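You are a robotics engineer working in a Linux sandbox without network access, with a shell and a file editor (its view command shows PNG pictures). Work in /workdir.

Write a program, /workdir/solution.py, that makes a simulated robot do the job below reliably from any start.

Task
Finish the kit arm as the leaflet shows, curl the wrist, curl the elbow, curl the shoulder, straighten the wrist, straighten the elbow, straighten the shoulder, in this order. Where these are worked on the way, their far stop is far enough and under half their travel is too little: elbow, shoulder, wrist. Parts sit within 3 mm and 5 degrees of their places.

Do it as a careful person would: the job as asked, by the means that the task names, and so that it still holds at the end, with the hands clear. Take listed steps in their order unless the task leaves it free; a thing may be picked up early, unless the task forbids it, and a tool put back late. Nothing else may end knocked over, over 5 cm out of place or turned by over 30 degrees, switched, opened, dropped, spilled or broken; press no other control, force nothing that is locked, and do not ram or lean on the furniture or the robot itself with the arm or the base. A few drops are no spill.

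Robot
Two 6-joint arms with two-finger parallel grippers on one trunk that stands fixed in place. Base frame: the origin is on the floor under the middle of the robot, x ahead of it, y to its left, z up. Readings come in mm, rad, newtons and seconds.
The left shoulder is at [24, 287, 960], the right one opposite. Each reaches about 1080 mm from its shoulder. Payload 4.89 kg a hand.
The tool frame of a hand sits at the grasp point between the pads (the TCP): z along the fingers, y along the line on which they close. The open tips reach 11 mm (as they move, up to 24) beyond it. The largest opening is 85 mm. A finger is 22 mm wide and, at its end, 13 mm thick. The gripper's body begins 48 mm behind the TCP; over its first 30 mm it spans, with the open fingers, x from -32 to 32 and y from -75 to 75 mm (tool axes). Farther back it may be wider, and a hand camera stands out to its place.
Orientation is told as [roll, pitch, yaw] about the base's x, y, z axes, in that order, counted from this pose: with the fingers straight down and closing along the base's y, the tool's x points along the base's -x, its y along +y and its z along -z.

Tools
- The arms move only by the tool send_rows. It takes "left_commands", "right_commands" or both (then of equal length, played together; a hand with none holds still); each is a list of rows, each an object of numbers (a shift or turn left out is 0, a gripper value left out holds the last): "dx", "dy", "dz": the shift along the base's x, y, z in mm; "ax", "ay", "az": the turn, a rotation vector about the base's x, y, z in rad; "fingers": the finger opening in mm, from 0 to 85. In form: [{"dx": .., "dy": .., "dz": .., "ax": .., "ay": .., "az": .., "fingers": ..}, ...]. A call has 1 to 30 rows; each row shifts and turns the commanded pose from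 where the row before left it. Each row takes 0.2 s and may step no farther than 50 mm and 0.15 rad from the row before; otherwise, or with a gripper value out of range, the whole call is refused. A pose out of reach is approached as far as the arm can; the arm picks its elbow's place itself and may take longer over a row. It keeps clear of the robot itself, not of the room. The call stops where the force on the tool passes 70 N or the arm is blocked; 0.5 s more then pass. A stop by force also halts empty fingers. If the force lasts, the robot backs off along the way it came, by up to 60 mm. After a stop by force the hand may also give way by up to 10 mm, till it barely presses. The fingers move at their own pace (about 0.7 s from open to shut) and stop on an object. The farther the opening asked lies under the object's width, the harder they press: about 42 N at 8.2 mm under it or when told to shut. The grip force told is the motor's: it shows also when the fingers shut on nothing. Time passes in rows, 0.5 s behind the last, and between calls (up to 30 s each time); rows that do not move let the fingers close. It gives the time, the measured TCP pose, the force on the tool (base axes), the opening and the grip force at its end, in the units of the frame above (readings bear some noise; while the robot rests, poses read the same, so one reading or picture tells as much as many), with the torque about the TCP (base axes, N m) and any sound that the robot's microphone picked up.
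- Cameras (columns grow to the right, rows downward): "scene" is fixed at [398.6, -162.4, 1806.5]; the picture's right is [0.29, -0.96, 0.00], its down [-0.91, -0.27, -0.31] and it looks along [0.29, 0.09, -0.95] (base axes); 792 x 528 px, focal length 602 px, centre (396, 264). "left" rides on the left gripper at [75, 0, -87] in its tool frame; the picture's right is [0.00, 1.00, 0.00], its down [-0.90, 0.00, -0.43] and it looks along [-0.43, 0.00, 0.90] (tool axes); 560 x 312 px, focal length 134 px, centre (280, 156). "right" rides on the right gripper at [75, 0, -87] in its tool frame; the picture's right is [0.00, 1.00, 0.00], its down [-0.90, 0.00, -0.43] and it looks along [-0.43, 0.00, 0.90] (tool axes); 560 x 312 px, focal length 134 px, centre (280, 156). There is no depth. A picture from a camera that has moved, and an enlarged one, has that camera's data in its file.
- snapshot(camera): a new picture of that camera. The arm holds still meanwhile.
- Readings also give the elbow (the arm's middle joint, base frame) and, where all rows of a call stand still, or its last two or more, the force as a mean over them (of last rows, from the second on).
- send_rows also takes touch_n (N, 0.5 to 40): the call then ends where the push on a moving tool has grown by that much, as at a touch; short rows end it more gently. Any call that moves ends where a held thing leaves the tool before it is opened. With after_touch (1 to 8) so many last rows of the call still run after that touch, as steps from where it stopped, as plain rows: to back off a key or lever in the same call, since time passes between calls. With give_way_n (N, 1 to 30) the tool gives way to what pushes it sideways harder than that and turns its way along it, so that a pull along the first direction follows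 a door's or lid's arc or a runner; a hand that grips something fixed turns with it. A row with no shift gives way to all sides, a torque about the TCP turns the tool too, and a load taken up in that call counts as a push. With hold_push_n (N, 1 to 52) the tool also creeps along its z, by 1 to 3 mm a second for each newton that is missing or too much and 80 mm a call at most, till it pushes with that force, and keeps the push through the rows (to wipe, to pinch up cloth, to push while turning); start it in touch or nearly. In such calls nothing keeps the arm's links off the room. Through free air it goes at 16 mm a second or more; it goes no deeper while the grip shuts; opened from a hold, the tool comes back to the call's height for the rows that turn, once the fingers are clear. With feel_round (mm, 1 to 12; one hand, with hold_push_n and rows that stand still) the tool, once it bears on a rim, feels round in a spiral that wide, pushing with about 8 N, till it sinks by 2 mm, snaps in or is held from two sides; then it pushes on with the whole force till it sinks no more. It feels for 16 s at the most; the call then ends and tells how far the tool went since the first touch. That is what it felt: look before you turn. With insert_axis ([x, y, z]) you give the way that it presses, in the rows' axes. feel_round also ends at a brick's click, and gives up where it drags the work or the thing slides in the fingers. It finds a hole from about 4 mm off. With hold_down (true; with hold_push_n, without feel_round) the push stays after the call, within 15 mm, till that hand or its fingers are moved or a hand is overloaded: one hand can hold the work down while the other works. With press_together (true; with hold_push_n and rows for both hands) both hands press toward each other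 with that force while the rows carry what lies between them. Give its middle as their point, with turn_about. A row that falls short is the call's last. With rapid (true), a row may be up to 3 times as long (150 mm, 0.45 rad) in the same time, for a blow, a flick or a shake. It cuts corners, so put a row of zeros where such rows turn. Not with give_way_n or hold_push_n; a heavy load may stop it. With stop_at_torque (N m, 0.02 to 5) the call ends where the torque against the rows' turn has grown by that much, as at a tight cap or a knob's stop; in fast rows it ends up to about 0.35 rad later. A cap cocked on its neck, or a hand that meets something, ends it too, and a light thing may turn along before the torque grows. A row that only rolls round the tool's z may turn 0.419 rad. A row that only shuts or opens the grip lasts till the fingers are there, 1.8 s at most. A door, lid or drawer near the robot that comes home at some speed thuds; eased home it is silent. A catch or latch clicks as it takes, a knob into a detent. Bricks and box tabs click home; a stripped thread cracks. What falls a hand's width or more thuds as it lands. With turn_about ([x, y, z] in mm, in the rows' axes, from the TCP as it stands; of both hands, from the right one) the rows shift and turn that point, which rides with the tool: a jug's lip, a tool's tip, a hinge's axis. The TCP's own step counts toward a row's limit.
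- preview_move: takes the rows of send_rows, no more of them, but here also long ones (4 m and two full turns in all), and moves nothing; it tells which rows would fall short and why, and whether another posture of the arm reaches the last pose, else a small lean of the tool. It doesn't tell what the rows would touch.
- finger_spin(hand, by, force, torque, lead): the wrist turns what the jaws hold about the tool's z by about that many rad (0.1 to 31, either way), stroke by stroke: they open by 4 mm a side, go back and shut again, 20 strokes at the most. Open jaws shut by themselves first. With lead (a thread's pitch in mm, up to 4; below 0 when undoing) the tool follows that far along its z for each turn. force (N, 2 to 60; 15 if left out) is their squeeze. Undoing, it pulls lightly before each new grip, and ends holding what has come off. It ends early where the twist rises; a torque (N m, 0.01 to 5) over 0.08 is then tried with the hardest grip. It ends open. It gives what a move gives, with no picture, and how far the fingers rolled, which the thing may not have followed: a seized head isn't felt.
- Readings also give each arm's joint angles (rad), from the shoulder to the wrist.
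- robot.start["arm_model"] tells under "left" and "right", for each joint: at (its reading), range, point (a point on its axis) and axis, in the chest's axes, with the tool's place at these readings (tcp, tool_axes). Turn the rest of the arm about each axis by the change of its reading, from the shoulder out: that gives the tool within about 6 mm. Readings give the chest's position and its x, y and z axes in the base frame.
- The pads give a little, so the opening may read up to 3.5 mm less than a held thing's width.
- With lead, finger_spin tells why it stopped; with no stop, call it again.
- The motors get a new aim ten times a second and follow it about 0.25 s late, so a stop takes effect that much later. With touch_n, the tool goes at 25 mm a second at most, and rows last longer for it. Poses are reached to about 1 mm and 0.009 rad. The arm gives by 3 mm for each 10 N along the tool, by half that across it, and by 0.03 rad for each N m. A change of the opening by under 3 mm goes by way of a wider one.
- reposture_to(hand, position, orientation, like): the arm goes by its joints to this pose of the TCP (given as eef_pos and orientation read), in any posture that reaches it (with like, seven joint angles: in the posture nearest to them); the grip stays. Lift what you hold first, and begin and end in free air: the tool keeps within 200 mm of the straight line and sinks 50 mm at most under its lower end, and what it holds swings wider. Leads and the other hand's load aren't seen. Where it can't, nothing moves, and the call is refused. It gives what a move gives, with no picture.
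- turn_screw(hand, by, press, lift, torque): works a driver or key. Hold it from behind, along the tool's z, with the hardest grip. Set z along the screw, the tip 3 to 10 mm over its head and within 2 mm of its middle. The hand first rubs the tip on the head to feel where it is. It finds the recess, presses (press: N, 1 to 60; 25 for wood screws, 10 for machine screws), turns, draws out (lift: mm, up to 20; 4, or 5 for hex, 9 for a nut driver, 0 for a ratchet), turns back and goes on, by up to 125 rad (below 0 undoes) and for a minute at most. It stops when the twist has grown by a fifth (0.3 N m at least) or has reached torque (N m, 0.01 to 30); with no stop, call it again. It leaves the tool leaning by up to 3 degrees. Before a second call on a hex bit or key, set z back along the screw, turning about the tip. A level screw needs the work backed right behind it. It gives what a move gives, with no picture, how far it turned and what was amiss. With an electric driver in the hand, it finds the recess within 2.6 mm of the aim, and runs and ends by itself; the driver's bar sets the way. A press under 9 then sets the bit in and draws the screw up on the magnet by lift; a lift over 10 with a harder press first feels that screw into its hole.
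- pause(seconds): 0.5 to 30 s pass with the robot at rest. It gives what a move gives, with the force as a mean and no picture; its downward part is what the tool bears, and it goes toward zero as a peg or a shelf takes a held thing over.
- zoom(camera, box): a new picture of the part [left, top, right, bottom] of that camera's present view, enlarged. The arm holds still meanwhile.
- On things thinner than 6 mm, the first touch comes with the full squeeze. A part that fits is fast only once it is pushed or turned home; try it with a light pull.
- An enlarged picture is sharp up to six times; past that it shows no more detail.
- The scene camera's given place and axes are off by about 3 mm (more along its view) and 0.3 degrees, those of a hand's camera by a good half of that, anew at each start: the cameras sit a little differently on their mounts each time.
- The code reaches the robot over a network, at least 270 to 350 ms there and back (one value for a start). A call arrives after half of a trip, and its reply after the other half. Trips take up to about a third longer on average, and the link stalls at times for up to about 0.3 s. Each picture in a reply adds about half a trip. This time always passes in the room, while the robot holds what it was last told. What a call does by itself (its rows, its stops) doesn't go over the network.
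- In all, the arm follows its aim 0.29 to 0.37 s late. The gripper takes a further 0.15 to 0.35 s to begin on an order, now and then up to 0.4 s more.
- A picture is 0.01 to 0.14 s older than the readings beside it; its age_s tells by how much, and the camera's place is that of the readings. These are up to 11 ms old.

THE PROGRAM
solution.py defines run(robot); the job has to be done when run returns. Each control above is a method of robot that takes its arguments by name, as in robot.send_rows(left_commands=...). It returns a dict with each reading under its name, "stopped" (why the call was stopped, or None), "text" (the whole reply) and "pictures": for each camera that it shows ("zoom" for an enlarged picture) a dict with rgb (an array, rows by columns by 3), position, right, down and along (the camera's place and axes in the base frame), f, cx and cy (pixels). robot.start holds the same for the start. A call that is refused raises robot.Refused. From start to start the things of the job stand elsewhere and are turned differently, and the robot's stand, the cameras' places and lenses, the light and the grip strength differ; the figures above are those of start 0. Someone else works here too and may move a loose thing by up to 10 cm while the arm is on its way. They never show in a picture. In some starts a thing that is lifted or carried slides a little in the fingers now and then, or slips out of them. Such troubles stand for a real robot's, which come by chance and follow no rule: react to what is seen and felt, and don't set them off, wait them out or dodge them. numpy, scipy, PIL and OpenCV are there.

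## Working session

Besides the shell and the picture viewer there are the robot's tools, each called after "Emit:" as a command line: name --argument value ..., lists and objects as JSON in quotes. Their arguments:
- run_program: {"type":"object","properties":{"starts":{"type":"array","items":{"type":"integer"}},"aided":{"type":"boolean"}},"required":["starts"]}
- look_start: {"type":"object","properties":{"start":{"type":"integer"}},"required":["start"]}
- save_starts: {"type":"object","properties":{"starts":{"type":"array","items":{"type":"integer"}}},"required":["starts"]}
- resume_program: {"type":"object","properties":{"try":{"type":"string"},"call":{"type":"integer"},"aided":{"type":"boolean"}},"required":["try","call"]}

Start 0 reads:
t: 0.0
left_eef_pos: [439.3, 178.4, 1234.9]
left_orientation: [0.0, 0.0, 0.0]
left_wrist_force: [0.1, 0.1, -0.9]
left_ft_torque: [0.01, 0.03, 0.02]
left_finger_gap: 84.9
left_grip_force: 0.1
left_joint angles: [0.264, -0.12, 0.0, 1.447, 1.326, 1.571, 0.265]
left_elbow: [9.6, 427.9, 1385.1]
right_eef_pos: [497.2, -259.0, 1222.1]
right_orientation: [0.0, 0.0, 0.0]
right_wrist_force: [0.5, 0.4, -0.5]
right_ft_torque: [0.0, 0.01, 0.03]
right_finger_gap: 85.3
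right_grip_force: 0.1
right_joint angles: [0.061, -0.089, 0.0, 1.452, 1.363, 1.571, 0.061]
right_elbow: [22.3, -415.0, 1384.8]
chest position: [0.1, -0.0, 960.1]
chest axes: [[1.0, 0.0, 0.0], [0.0, 1.0, 0.0], [0.0, 0.0, 1.0]]
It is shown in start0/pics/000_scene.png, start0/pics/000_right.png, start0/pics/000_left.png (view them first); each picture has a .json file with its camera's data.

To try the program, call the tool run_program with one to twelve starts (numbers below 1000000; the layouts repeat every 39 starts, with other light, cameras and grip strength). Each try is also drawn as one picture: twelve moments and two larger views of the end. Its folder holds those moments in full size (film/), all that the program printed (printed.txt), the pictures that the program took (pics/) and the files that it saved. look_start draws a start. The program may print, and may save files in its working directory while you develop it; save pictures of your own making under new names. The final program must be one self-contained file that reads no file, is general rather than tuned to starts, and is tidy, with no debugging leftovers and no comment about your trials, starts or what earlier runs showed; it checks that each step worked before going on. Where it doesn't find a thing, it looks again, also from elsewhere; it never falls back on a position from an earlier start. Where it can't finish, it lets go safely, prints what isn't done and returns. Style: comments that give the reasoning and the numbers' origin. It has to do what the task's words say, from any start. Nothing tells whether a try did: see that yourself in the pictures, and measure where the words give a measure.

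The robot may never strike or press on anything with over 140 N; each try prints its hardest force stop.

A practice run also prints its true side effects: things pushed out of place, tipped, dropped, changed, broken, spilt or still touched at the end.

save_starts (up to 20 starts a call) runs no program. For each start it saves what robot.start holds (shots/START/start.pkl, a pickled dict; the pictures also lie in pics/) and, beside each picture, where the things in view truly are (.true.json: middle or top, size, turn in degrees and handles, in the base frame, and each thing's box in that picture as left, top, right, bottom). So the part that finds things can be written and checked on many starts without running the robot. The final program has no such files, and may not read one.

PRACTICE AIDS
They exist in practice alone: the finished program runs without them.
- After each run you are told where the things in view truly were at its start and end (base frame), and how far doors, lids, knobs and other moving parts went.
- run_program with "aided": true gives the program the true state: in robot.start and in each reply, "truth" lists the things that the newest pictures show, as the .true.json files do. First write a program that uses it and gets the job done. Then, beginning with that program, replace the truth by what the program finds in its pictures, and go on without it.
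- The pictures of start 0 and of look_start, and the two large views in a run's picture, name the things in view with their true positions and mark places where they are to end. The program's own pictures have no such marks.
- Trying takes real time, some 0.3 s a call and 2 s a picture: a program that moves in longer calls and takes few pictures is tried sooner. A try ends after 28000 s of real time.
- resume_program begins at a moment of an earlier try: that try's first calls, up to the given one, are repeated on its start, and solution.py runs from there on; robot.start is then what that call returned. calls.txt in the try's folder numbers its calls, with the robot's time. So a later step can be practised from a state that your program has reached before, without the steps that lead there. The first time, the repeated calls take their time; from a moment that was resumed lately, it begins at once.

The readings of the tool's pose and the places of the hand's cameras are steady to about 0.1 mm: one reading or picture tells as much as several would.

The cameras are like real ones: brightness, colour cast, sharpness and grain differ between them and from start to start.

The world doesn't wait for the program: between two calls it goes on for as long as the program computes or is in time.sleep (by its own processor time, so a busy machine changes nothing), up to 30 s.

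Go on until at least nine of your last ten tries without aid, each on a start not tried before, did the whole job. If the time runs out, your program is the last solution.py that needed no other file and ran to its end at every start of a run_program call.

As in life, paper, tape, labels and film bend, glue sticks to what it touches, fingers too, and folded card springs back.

```bash
cd /workdir; ls -laR . | head -50; cat start0/pics/*.json; nproc; free -g; python3 -V; pip list 2>/dev/null
```

```text
.:
total 16
drwxr-xr-x  4 agent agent 4096 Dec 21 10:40 .
drwxr-xr-x 22 root  root  4096 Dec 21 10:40 ..
drwxr-xr-x  2 agent agent 4096 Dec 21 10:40 pics
drwxr-xr-x  3 agent agent 4096 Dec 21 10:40 start0

./pics:
total 8
drwxr-xr-x 2 agent agent 4096 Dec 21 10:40 .
drwxr-xr-x 4 agent agent 4096 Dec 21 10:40 ..

./start0:
total 12
drwxr-xr-x 3 agent agent 4096 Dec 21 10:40 .
drwxr-xr-x 4 agent agent 4096 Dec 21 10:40 ..
drwxr-xr-x 2 agent agent 4096 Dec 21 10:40 pics

./start0/pics:
total 1064
drwxr-xr-x 2 agent agent   4096 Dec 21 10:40 .
drwxr-xr-x 3 agent agent   4096 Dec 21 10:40 ..
-rw-r--r-- 1 agent agent    195 Jan  1  1970 000_left.json
-rw-r--r-- 1 agent agent 223264 Jan  1  1970 000_left.png
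-rw-r--r-- 1 agent agent    195 Jan  1  1970 000_right.json
-rw-r--r-- 1 agent agent 230997 Jan  1  1970 000_right.png
-rw-r--r-- 1 agent agent    196 Jan  1  1970 000_scene.json
-rw-r--r-- 1 agent agent 609429 Jan  1  1970 000_scene.png
{"position": [363.6, 178.0, 1322.4], "right": [-0.0009, 1.0, -0.0015], "down": [0.9026, 0.0014, 0.4306], "along": [0.4306, -0.0009, -0.9026], "f": 133.7, "cx": 280.0, "cy": 156.0, "age_s": 0.036}{"position": [423.3, -260.0, 1309.5], "right": [-0.0004, 1.0, -0.0009], "down": [0.9027, 0.0007, 0.4304], "along": [0.4304, -0.0006, -0.9027], "f": 133.7, "cx": 280.0, "cy": 156.0, "age_s": 0.03}{"position": [398.6, -162.4, 1806.5], "right": [0.2858, -0.9583, 0.0], "down": [-0.9121, -0.272, -0.3069], "along": [0.2941, 0.0877, -0.9517], "f": 601.6, "cx": 396.0, "cy": 264.0, "age_s": 0.075}2
               total        used        free      shared  buff/cache   available
Mem:               3           0           3           0           0           3
Swap:              0           0           0
Python 3.13.15
```

View /workdir/start0/pics/000_scene.png

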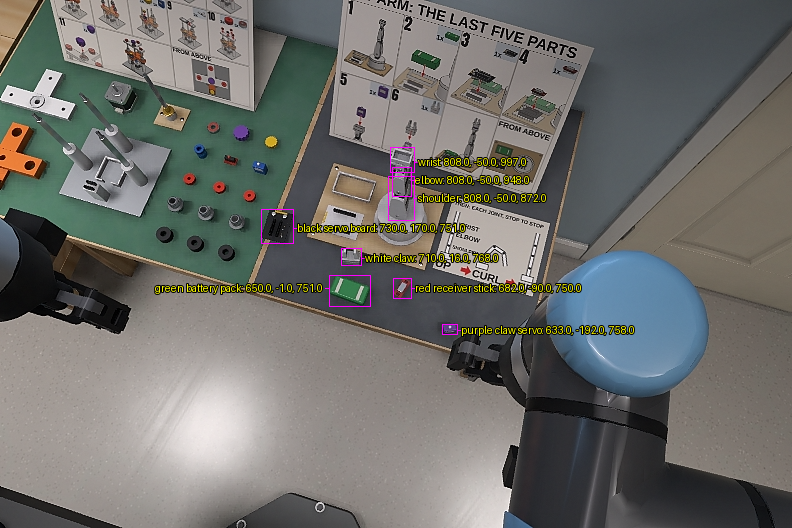

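View /workdir/start0/pics/000_right.png

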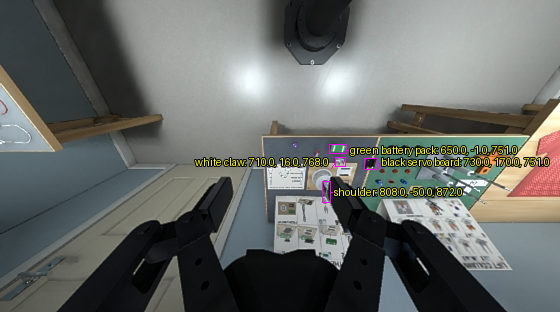

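View /workdir/start0/pics/000_left.png

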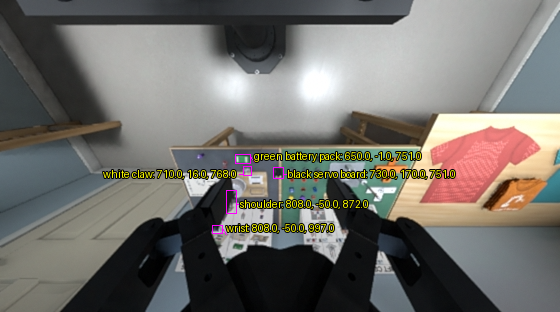

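Emit:
save_starts --starts '[0,1,2,3,4,5,6,7,8,9,10,11,12,13,14,15,16,17,18,19]'

```text
shots/0: start.pkl, pics/000_scene.true.json, pics/000_right.true.json, pics/000_left.true.json
shots/1: start.pkl, pics/000_scene.true.json, pics/000_right.true.json, pics/000_left.true.json
shots/2: start.pkl, pics/000_scene.true.json, pics/000_right.true.json, pics/000_left.true.json
shots/3: start.pkl, pics/000_scene.true.json, pics/000_right.true.json, pics/000_left.true.json
shots/4: start.pkl, pics/000_scene.true.json, pics/000_right.true.json, pics/000_left.true.json
shots/5: start.pkl, pics/000_scene.true.json, pics/000_right.true.json, pics/000_left.true.json
shots/6: start.pkl, pics/000_scene.true.json, pics/000_right.true.json, pics/000_left.true.json
shots/7: start.pkl, pics/000_scene.true.json, pics/000_right.true.json, pics/000_left.true.json
shots/8: start.pkl, pics/000_scene.true.json, pics/000_right.true.json, pics/000_left.true.json
shots/9: start.pkl, pics/000_scene.true.json, pics/000_right.true.json, pics/000_left.true.json
shots/10: start.pkl, pics/000_scene.true.json, pics/000_right.true.json, pics/000_left.true.json
shots/11: start.pkl, pics/000_scene.true.json, pics/000_right.true.json, pics/000_left.true.json
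shots/12: start.pkl, pics/000_scene.true.json, pics/000_right.true.json, pics/000_left.true.json
shots/13: start.pkl, pics/000_scene.true.json, pics/000_right.true.json, pics/000_left.true.json
shots/14: start.pkl, pics/000_scene.true.json, pics/000_right.true.json, pics/000_left.true.json
shots/15: start.pkl, pics/000_scene.true.json, pics/000_right.true.json, pics/000_left.true.json
shots/16: start.pkl, pics/000_scene.true.json, pics/000_right.true.json, pics/000_left.true.json
shots/17: start.pkl, pics/000_scene.true.json, pics/000_right.true.json, pics/000_left.true.json
shots/18: start.pkl, pics/000_scene.true.json, pics/000_right.true.json, pics/000_left.true.json
shots/19: start.pkl, pics/000_scene.true.json, pics/000_right.true.json, pics/000_left.true.json
```

```bash
cd /workdir; cat > solution.py <<'E'
from PIL import Image
def run(robot):
    s=robot.start
    print({k:v for k,v in s.items() if k!='pictures'})
    for i,b in enumerate([[320,0,600,200],[330,0,470,93],[450,20,600,120],[325,70,465,163],[440,100,590,200],[300,130,460,280],[430,190,570,300],[250,200,380,320],[370,260,480,340]]):
        r=robot.zoom(camera='scene',box=b)
        p=r['pictures']['zoom']
        print(p['rgb'].shape,{k:v for k,v in p.items() if k!='rgb'})
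    print(r['text'])
    print(dir(robot))
E
```

```text
(no output)
```

Emit:
run_program --starts '[0]' --aided true

```text
start 0: the program ran to its end; ended at 5 s after 9 calls; force stops 0; side effects: none; picture: runs/002_start0/film.png
truly, at the start (base frame, mm): green battery pack middle [650.0, -1.0, 751.0], turned -94.0 degrees; black servo board middle [730.0, 170.0, 751.0], turned -177.0 degrees; red receiver stick middle [682.0, -90.0, 750.0], turned 164.0 degrees; purple claw servo middle [633.0, -192.0, 758.0], turned 113.0 degrees; white claw middle [710.0, 16.0, 768.0], turned -79.0 degrees; wrist middle [808.0, -50.0, 997.0], turned to 0.0 degrees (shut 0.0, open 50.0); elbow middle [808.0, -50.0, 948.0], turned to 0.0 degrees (shut 0.0, open 80.0); shoulder middle [808.0, -50.0, 872.0], turned to 0.0 degrees (shut 0.0, open 30.0)
truly, at the end (base frame, mm): green battery pack middle [650.0, -1.0, 751.0], turned -94.0 degrees; black servo board middle [730.0, 170.0, 751.0], turned -177.0 degrees; red receiver stick middle [682.0, -90.0, 750.0], turned 164.0 degrees; purple claw servo middle [633.0, -192.0, 758.0], turned 113.0 degrees; white claw middle [710.0, 16.0, 768.0], turned -79.0 degrees; wrist middle [808.0, -50.0, 997.0], turned to 0.0 degrees (shut 0.0, open 50.0); elbow middle [808.0, -50.0, 948.0], turned to 0.0 degrees (shut 0.0, open 80.0); shoulder middle [808.0, -50.0, 872.0], turned to 0.0 degrees (shut 0.0, open 30.0)
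truly, parts that move: wrist turns from 0 (shut) to 50 (open) degrees: 0 at the start, 0 to 0 on the way, 0 at the end; elbow turns from 0 (shut) to 80 (open) degrees: 0 at the start, 0 to 0 on the way, 0 at the end; shoulder turns from 0 (shut) to 30 (open) degrees: 0 at the start, 0 to 0 on the way, 0 at the end
(528, 792, 3) {'position': array([ 398.6, -162.4, 1806.5]), 'right': array([ 0.2858, -0.9583,  0.    ]), 'down': array([-0.9121, -0.272 , -0.3069]), 'along': array([ 0.2941,  0.0877, -0.9517]), 'f': 3403.4, 'cx': 373.4, 'cy': 1493.5, 'age_s': 0.093}
(528, 792, 3) {'position': array([ 398.6, -162.4, 1806.5]), 'right': array([ 0.2858, -0.9583,  0.    ]), 'down': array([-0.9121, -0.272 , -0.3069]), 'along': array([ 0.2941,  0.0877, -0.9517]), 'f': 3176.5, 'cx': -285.1, 'cy': 1288.3, 'age_s': 0.091}
(528, 792, 3) {'position': array([ 398.6, -162.4, 1806.5]), 'right': array([ 0.2858, -0.9583,  0.    ]), 'down': array([-0.9121, -0.272 , -0.3069]), 'along': array([ 0.2941,  0.0877, -0.9517]), 'f': 3403.4, 'cx': 401.7, 'cy': 1098.4, 'age_s': 0.079}
(528, 792, 3) {'position': array([ 398.6, -162.4, 1806.5]), 'right': array([ 0.2858, -0.9583,  0.    ]), 'down': array([-0.9121, -0.272 , -0.3069]), 'along': array([ 0.2941,  0.0877, -0.9517]), 'f': 3176.5, 'cx': -232.3, 'cy': 865.9, 'age_s': 0.046}
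(528, 792, 3) {'position': array([ 398.6, -162.4, 1806.5]), 'right': array([ 0.2858, -0.9583,  0.    ]), 'down': array([-0.9121, -0.272 , -0.3069]), 'along': array([ 0.2941,  0.0877, -0.9517]), 'f': 2117.7, 'cx': 452.3, 'cy': 471.7, 'age_s': 0.054}
(528, 792, 3) {'position': array([ 398.6, -162.4, 1806.5]), 'right': array([ 0.2858, -0.9583,  0.    ]), 'down': array([-0.9121, -0.272 , -0.3069]), 'along': array([ 0.2941,  0.0877, -0.9517]), 'f': 2887.7, 'cx': -103.2, 'cy': 355.2, 'age_s': 0.088}
(528, 792, 3) {'position': array([ 398.6, -162.4, 1806.5]), 'right': array([ 0.2858, -0.9583,  0.    ]), 'down': array([-0.9121, -0.272 , -0.3069]), 'along': array([ 0.2941,  0.0877, -0.9517]), 'f': 2647.1, 'cx': 752.4, 'cy': 281.6, 'age_s': 0.075}
(528, 792, 3) {'position': array([ 398.6, -162.4, 1806.5]), 'right': array([ 0.2858, -0.9583,  0.    ]), 'down': array([-0.9121, -0.272 , -0.3069]), 'along': array([ 0.2941,  0.0877, -0.9517]), 'f': 3970.6, 'cx': 204.6, 'cy': 26.4, 'age_s': 0.063}
6.60 times; it has an f, cx and cy of its own
['Refused', '__class__', '__delattr__', '__dict__', '__dir__', '__doc__', '__eq__', '__firstlineno__', '__format__', '__ge__', '__getattr__', '__getattribute__', '__getstate__', '__gt__', '__hash__', '__init__', '__init_subclass__', '__le__', '__lt__', '__module__', '__ne__', '__new__', '__reduce__', '__reduce_ex__', '__repr__', '__setattr__', '__sizeof__', '__static_attributes__', '__str__', '__subclasshook__', '__weakref__', '_answer', '_n', 'start']
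```

```bash
cd /workdir; ls -R runs | head -60; cat runs/002_start0/printed.txt | head -c 6000; cat runs/002_start0/calls.txt; cat shots/0/pics/000_scene.true.json
```

```text
runs:
002_start0

runs/002_start0:
calls.txt
film
film.png
pics
printed.txt
solution.py

runs/002_start0/film:
00_0s.png
01_0s.png
02_0s.png
03_0s.png
04_0s.png
05_0s.png
06_5s.png
07_5s.png
08_5s.png
09_5s.png
10_5s.png
11_5s.png

runs/002_start0/pics:
000_left.json
000_left.png
000_right.json
000_right.png
000_scene.json
000_scene.png
001_zoom.json
001_zoom.png
002_zoom.json
002_zoom.png
003_zoom.json
003_zoom.png
004_zoom.json
004_zoom.png
005_zoom.json
005_zoom.png
006_zoom.json
006_zoom.png
007_zoom.json
007_zoom.png
008_zoom.json
008_zoom.png
009_zoom.json
009_zoom.png
{'stopped': None, 'text': 't: 0.0\nleft_eef_pos: [439.3, 178.4, 1234.9]\nleft_orientation: [0.0, 0.0, 0.0]\nleft_wrist_force: [0.1, 0.1, -0.9]\nleft_ft_torque: [0.01, 0.03, 0.02]\nleft_finger_gap: 84.9\nleft_grip_force: 0.1\nleft_joint angles: [0.264, -0.12, 0.0, 1.447, 1.326, 1.571, 0.265]\nleft_elbow: [9.6, 427.9, 1385.1]\nright_eef_pos: [497.2, -259.0, 1222.1]\nright_orientation: [0.0, 0.0, 0.0]\nright_wrist_force: [0.5, 0.4, -0.5]\nright_ft_torque: [0.0, 0.01, 0.03]\nright_finger_gap: 85.3\nright_grip_force: 0.1\nright_joint angles: [0.061, -0.089, 0.0, 1.452, 1.363, 1.571, 0.061]\nright_elbow: [22.3, -415.0, 1384.8]\nchest position: [0.1, -0.0, 960.1]\nchest axes: [[1.0, 0.0, 0.0], [0.0, 1.0, 0.0], [0.0, 0.0, 1.0]]', 't': 0.0, 'left_eef_pos': [439.3, 178.4, 1234.9], 'left_orientation': [0.0, 0.0, 0.0], 'left_wrist_force': [0.1, 0.1, -0.9], 'left_ft_torque': [0.01, 0.03, 0.02], 'left_finger_gap': 84.9, 'left_grip_force': 0.1, 'left_joint angles': [0.264, -0.12, 0.0, 1.447, 1.326, 1.571, 0.265], 'left_elbow': [9.6, 427.9,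 1385.1], 'right_eef_pos': [497.2, -259.0, 1222.1], 'right_orientation': [0.0, 0.0, 0.0], 'right_wrist_force': [0.5, 0.4, -0.5], 'right_ft_torque': [0.0, 0.01, 0.03], 'right_finger_gap': 85.3, 'right_grip_force': 0.1, 'right_joint angles': [0.061, -0.089, 0.0, 1.452, 1.363, 1.571, 0.061], 'right_elbow': [22.3, -415.0, 1384.8], 'chest position': [0.1, -0.0, 960.1], 'chest axes': [[1.0, 0.0, 0.0], [0.0, 1.0, 0.0], [0.0, 0.0, 1.0]], 'truth': [{'name': 'green battery pack', 'centre': [650.0, -1.0, 751.0], 'size': [68.0, 37.0, 19.0], 'yaw': -94.0, 'tilt': 0, 'foot_top_z': [742.0, 761.0]}, {'name': 'black servo board', 'centre': [730.0, 170.0, 751.0], 'size': [60.0, 46.0, 19.0], 'yaw': -177.0, 'tilt': 0, 'foot_top_z': [742.0, 761.0]}, {'name': 'red receiver stick', 'centre': [682.0, -90.0, 750.0], 'size': [36.0, 16.0, 15.0], 'yaw': 164.0, 'tilt': 0, 'foot_top_z': [742.0, 757.0]}, {'name': 'purple claw servo', 'centre': [633.0, -192.0, 758.0], 'size': [23.0, 12.0, 32.0], 'yaw': 113.0, 'tilt': 0, 'foot_top_z': [742.0, 774.0]}, {'name': 'white claw', 'centre': [710.0, 16.0, 768.0], 'size': [34.0, 19.0, 52.0], 'yaw': -79.0, 'tilt': 0, 'foot_top_z': [742.0, 794.0]}, {'name': 'wrist', 'centre': [808.0, -50.0, 997.0], 'handles': [[808.0, -50.0, 1002.0]], 'moves': 'turns', 'axis': [1.0, 0.0, 0.0], 'pivot': [808.0, -50.0, 982.0], 'now': 0.0, 'shut_open': [0.0, 50.0]}, {'name': 'elbow', 'centre': [808.0, -50.0, 948.0], 'handles': [[808.0, -50.0, 952.0]], 'moves': 'turns', 'axis': [1.0, 0.0, 0.0], 'pivot': [808.0, -50.0, 912.0], 'now': 0.0, 'shut_open': [0.0, 80.0]}, {'name': 'shoulder', 'centre': [808.0, -50.0, 872.0], 'handles': [[808.0, -50.0, 867.0]], 'moves': 'turns', 'axis': [1.0, 0.0, 0.0], 'pivot': [808.0, -50.0, 827.0], 'now': 0.0, 'shut_open': [0.0, 30.0]}], 'arm_model': {'left':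 {'at': [0.26424, -0.12043, 0.0, 1.4467, 1.32662, 1.57045, 0.26442], 'range': [[-2.96706, 2.96706], [-1.65806, 1.95477], [0.0, 0.0], [0.03491, 2.86234], [-1.15192, 4.76475], [-2.96706, 2.96706], [-3.05433, 3.05433]], 'point': [[60.0, 420.0, 0.0], [24.0, 286.8, 0.0], [24.0, 286.8, 0.0], [8.9, 426.6, 421.9], [376.0, 327.2, 516.8], [342.9, 204.6, 516.8], [439.4, 178.5, 416.8]], 'axis': [[0.0, 0.0, -1.0], [0.2612, 0.9653, 0.0], [0.0, 0.0, 0.0], [0.2612, 0.9653, 0.0], [-0.2612, -0.9653, 0.0], [0.9653, -0.2612, 0.0003], [-0.0002, 0.0004, 1.0]], 'slides': [False, False, False, False, False, False, False], 'tcp': [439.5, 178.4, 274.8], 'tool_axes': [[-1.0, -0.0002, -0.0002], [-0.0002, 1.0, -0.0004], [0.0002, -0.0004, -1.0]]}, 'right': {'at': [0.06126, -0.08814, 0.0, 1.45176, 1.36363, 1.5708, 0.06126], 'range': [[-2.96706, 2.96706], [-1.65806, 1.95477], [0.0, 0.0], [0.03491, 2.86234], [-1.15192, 4.76475], [-2.96706, 2.96706], [-3.05433, 3.05433]], 'point': [[60.0, -420.0, 0.0], [51.6, -282.3, 0.0], [51.6, -282.3, 0.0], [22.2, -415.3, 423.3], [405.1, -391.8, 504.0], [397.3, -265.1, 504.0], [497.2, -259.0, 404.0]], 'axis': [[0.0, 0.0, 1.0], [-0.0612, 0.9981, 0.0], [0.0, 0.0, 0.0], [-0.0612, 0.9981, 0.0], [0.0612, -0.9981, 0.0], [-0.9981, -0.0612, 0.0], [0.0, 0.0001, -1.0]], 'slides': [False, False, False, False, False, False, False], 'tcp': [497.2, -259.0, 261.9], 'tool_axes': [[-1.0, 0.0, 0.0], [0.0, 1.0, 0.0001], [0.0, 0.0001, -1.0]]}}}
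(528, 792, 3) {'position': array([ 398.6, -162.4, 1806.5]), 'right': array([ 0.2858, -0.9583,  0.    ]), 'down': array([-0.9121, -0.272 , -0.3069]), 'along': array([ 0.2941,  0.0877, -0.9517]), 'f': 1588.2, 'cx': 227.0, 'cy': 697.0, 'age_s': 0.096}
(528, 792, 3) {'position': array([ 398.6, -162.4, 1806.5]), 'right': array([ 0.2858, -0.9583,  0.    ]), 'down': array([-0.9121, -0.272 , -0.3069]), 'along': array([ 0.2941,  0.0877, -0.9517]), 'f': 3403.4, 'cx': 373.4, 'cy': 1493.5, 'age_s': 0.093}
(528, 792, 3) {'position': array([ 398.6, -162.4, 1806.5]), 'right': array([ 0.2858, -0.9583,  0.    ]), 'down': array([-0.9121, -0.272 , -0.3069]), 'along': array([ 0.2941,  0.0877, -0.9517]), 'f': 3176.5, 'cx': -285.1, 'cy': 1288.3, 'age_s': 0.091}
(528, 792, 3) {'position': array([ 398.6, -162.4, 1806.5]), 'right': array([ 0.2858, -0.9583,  0.    ]), 'down': array([-0.9121, -0.272 , -0.3069]), 'along': array([ 0.2941,  0.0877, -0.9517]), 'f': 3403.4, 'cx': 401.7, 'cy': 1098.4, 'age_s': 0.079}
(528, 792, 3) {'position': array([ 398.6, -162.4, 1806.5]), 'right': array([ 0.2858, -0.9583,  0.    ]), 'down': array([-0.9121, -0.272 , -0.3069]), 'along': array([ 0.2941,  0.0877, -0.9517]), 'f': 3176.5, 'cx': -232.3, 'cy': 865.9, 'age_s': 0.046}
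(528, 792, 3) {'position': array([ 398.6, -162.4, 1806.5]), 'right': array([ 0.2858, -0.9583,  0.    ]), 'down': array([-0.9121, -0.272 , -0.3069]), 'along': array([ 0.2941,  0.0877, -0.9517]), 'f': 2117.7, 'cx': 452.3, 'cy': 471.7, 'age_s': 0.054}
(528, 792, 3) {'position': array([ 398.6, -162.4, 1806.5]), 'right': array([ 0.2858, -0.9583,  0.    ]), 'down': array([-0.9121, -0.272 , -0.3069]), 'along': array([ 0.2941,  0.0877, -0.9517]), 'f': 2887.7,1 0.2 s zoom
2 0.8 s zoom
3 1.3 s zoom
4 1.8 s zoom
5 2.3 s zoom
6 2.8 s zoom
7 3.3 s zoom
8 3.9 s zoom
9 4.4 s zoom
{"time_s": 0.0, "things": [{"name": "green battery pack", "centre": [650.0, -1.0, 751.0], "size": [68.0, 37.0, 19.0], "yaw": -94.0, "tilt": 0, "foot_top_z": [742.0, 761.0], "box": [329, 275, 370, 306]}, {"name": "black servo board", "centre": [730.0, 170.0, 751.0], "size": [60.0, 46.0, 19.0], "yaw": -177.0, "tilt": 0, "foot_top_z": [742.0, 761.0], "box": [261, 209, 293, 243]}, {"name": "red receiver stick", "centre": [682.0, -90.0, 750.0], "size": [36.0, 16.0, 15.0], "yaw": 164.0, "tilt": 0, "foot_top_z": [742.0, 757.0], "box": [393, 278, 411, 298]}, {"name": "purple claw servo", "centre": [633.0, -192.0, 758.0], "size": [23.0, 12.0, 32.0], "yaw": 113.0, "tilt": 0, "foot_top_z": [742.0, 774.0], "box": [442, 324, 457, 334]}, {"name": "white claw", "centre": [710.0, 16.0, 768.0], "size": [34.0, 19.0, 52.0], "yaw": -79.0, "tilt": 0, "foot_top_z": [742.0, 794.0], "box": [341, 248, 361, 265]}, {"name": "wrist", "centre": [808.0, -50.0, 997.0], "handles": [[808.0, -50.0, 1002.0]], "moves": "turns", "axis": [1.0, 0.0, 0.0], "pivot": [808.0, -50.0, 982.0], "now": 0.0, "shut_open": [0.0, 50.0], "box": [390, 147, 414, 172]}, {"name": "elbow", "centre": [808.0, -50.0, 948.0], "handles": [[808.0, -50.0, 952.0]], "moves":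 "turns", "axis": [1.0, 0.0, 0.0], "pivot": [808.0, -50.0, 912.0], "now": 0.0, "shut_open": [0.0, 80.0], "box": [392, 167, 411, 196]}, {"name": "shoulder", "centre": [808.0, -50.0, 872.0], "handles": [[808.0, -50.0, 867.0]], "moves": "turns", "axis": [1.0, 0.0, 0.0], "pivot": [808.0, -50.0, 827.0], "now": 0.0, "shut_open": [0.0, 30.0], "box": [388, 176, 414, 220]}]}
```

View /workdir/runs/002_start0/pics/001_zoom.png

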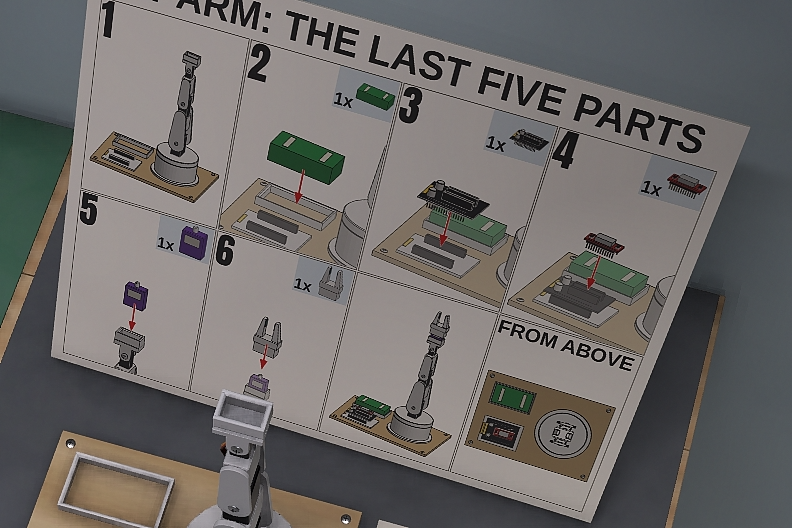

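View /workdir/runs/002_start0/pics/002_zoom.png

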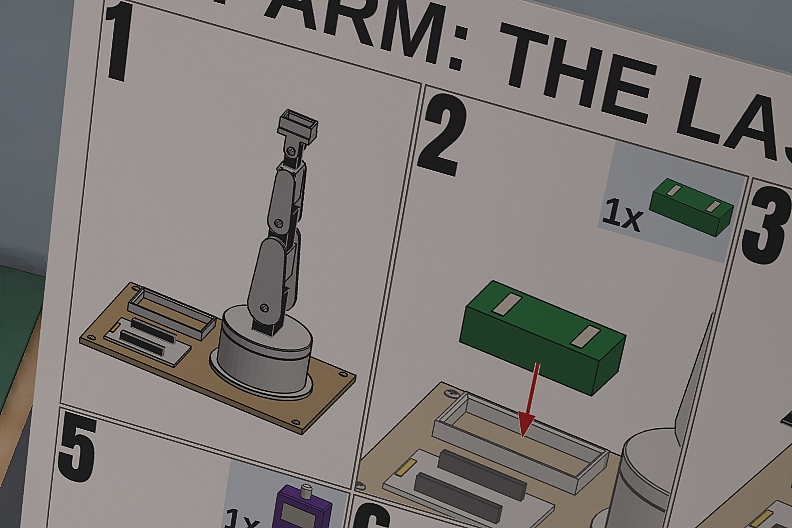

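View /workdir/runs/002_start0/pics/003_zoom.png

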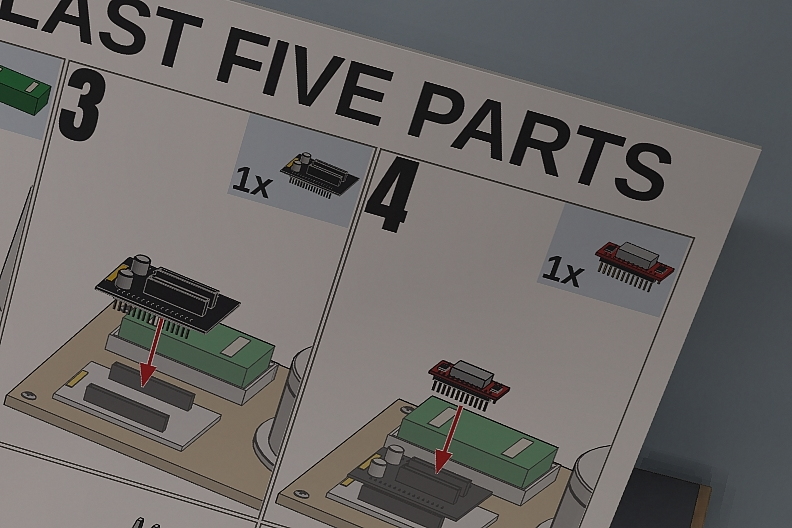

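View /workdir/runs/002_start0/pics/004_zoom.png

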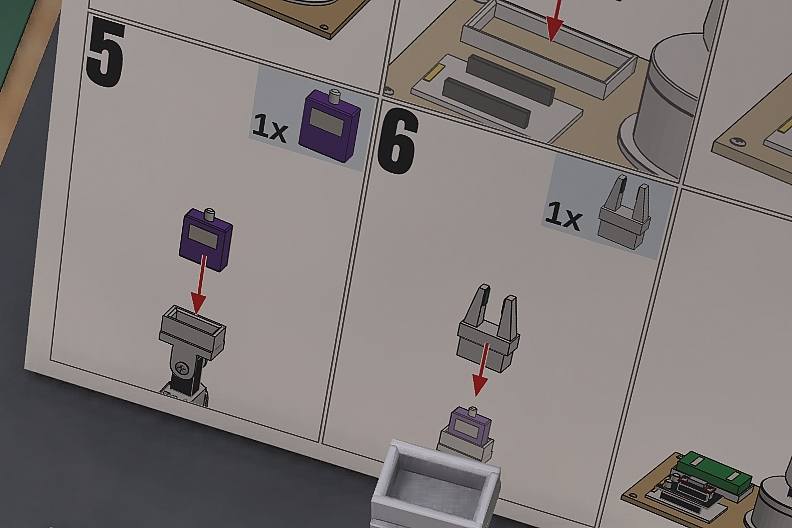

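View /workdir/runs/002_start0/pics/005_zoom.png

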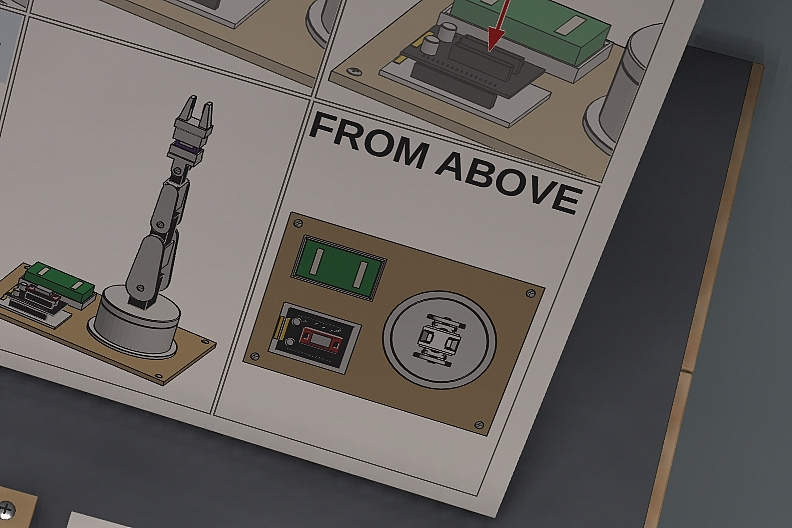

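View /workdir/runs/002_start0/pics/006_zoom.png

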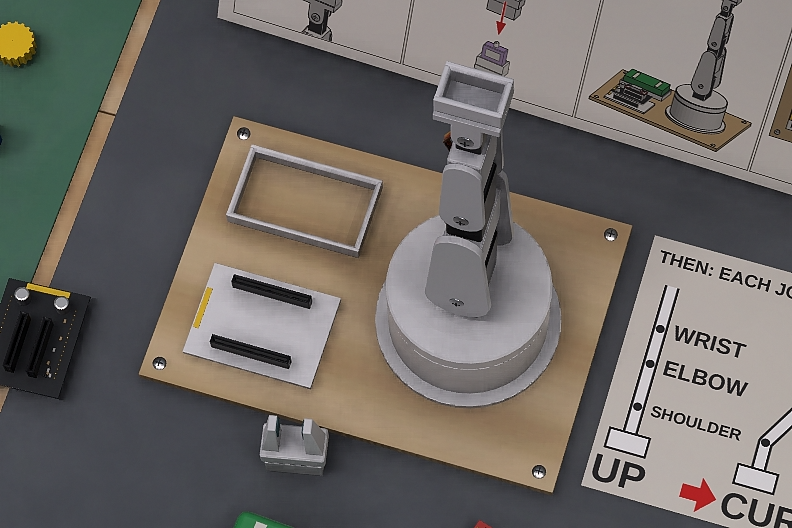

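View /workdir/runs/002_start0/pics/007_zoom.png

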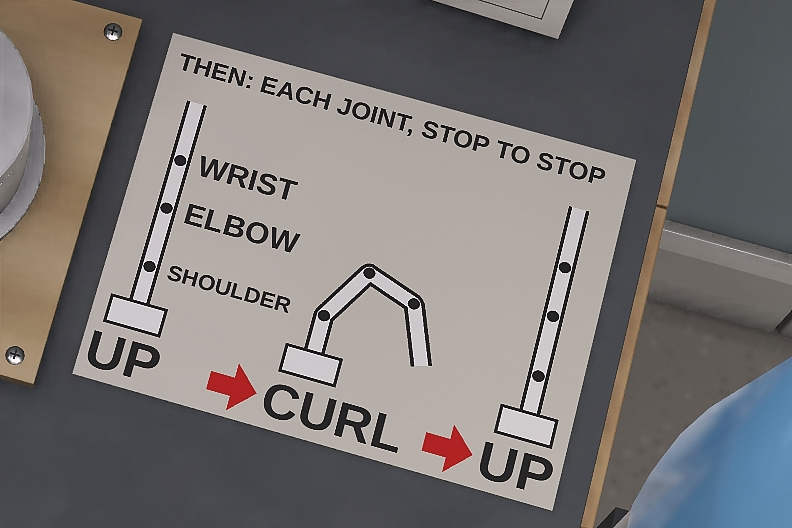

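View /workdir/runs/002_start0/pics/008_zoom.png

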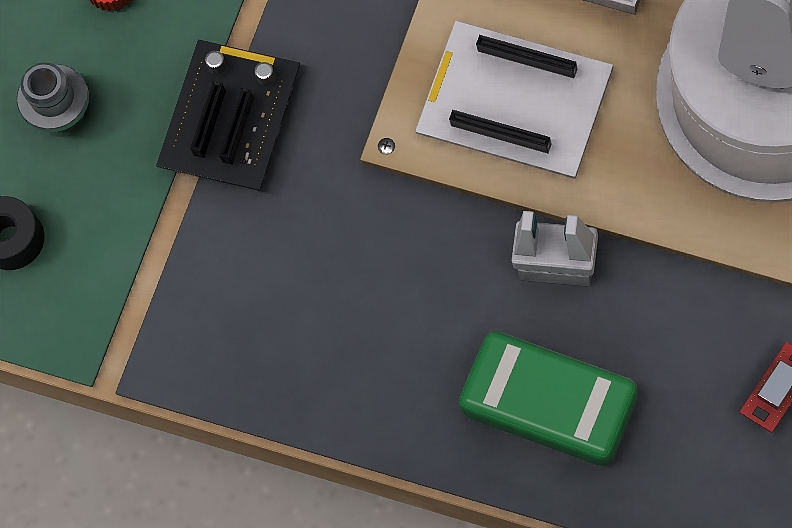

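View /workdir/runs/002_start0/film.png

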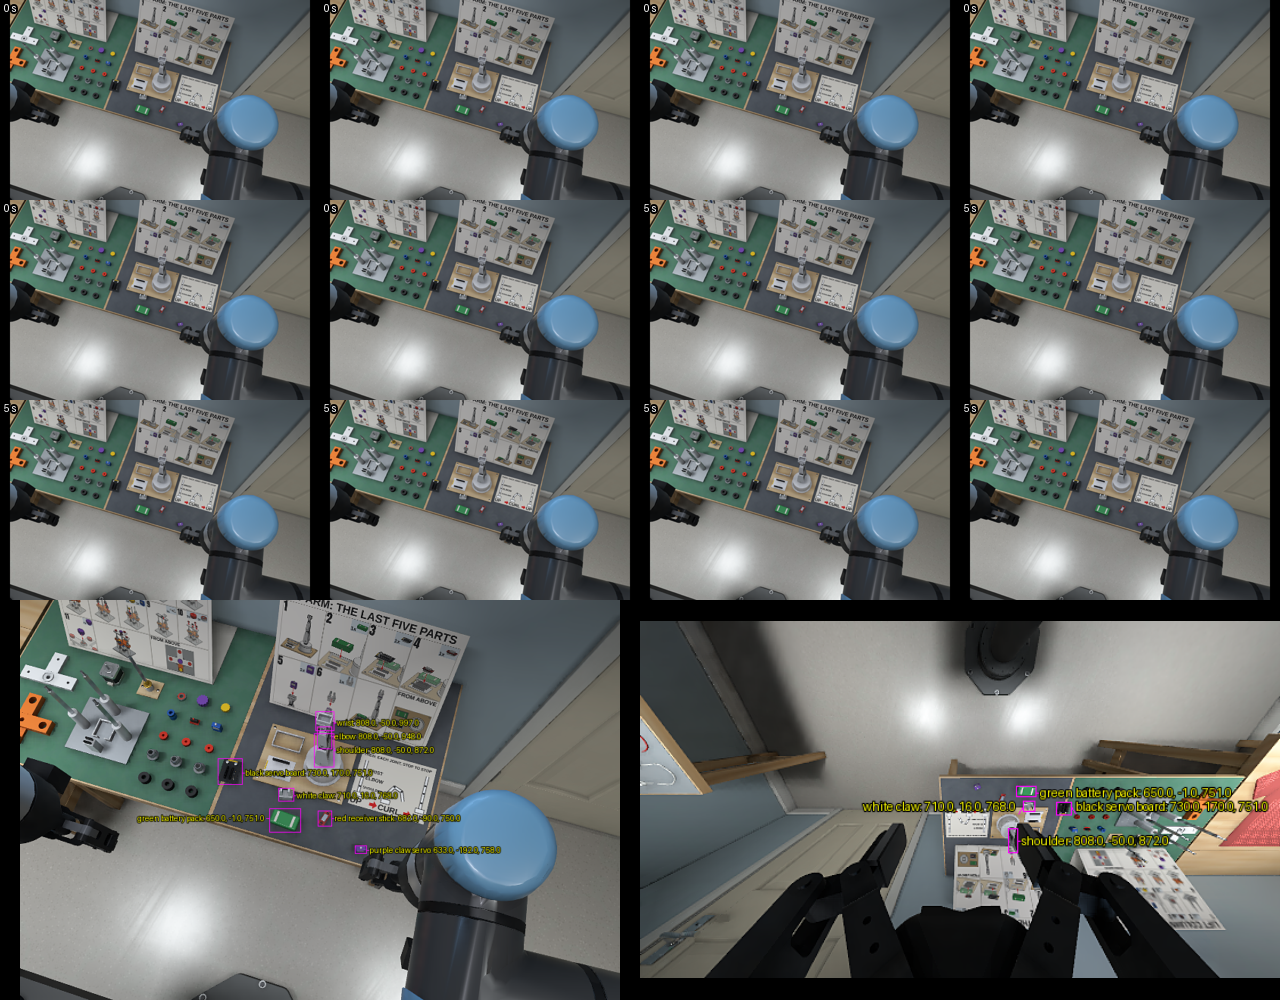

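Emit:
save_starts --starts '[39,40,41,42,43,44,45,46,47,48]'

```text
shots/39: start.pkl, pics/000_scene.true.json, pics/000_right.true.json, pics/000_left.true.json
shots/40: start.pkl, pics/000_scene.true.json, pics/000_right.true.json, pics/000_left.true.json
shots/41: start.pkl, pics/000_scene.true.json, pics/000_right.true.json, pics/000_left.true.json
shots/42: start.pkl, pics/000_scene.true.json, pics/000_right.true.json, pics/000_left.true.json
shots/43: start.pkl, pics/000_scene.true.json, pics/000_right.true.json, pics/000_left.true.json
shots/44: start.pkl, pics/000_scene.true.json, pics/000_right.true.json, pics/000_left.true.json
shots/45: start.pkl, pics/000_scene.true.json, pics/000_right.true.json, pics/000_left.true.json
shots/46: start.pkl, pics/000_scene.true.json, pics/000_right.true.json, pics/000_left.true.json
shots/47: start.pkl, pics/000_scene.true.json, pics/000_right.true.json, pics/000_left.true.json
shots/48: start.pkl, pics/000_scene.true.json, pics/000_right.true.json, pics/000_left.true.json
```

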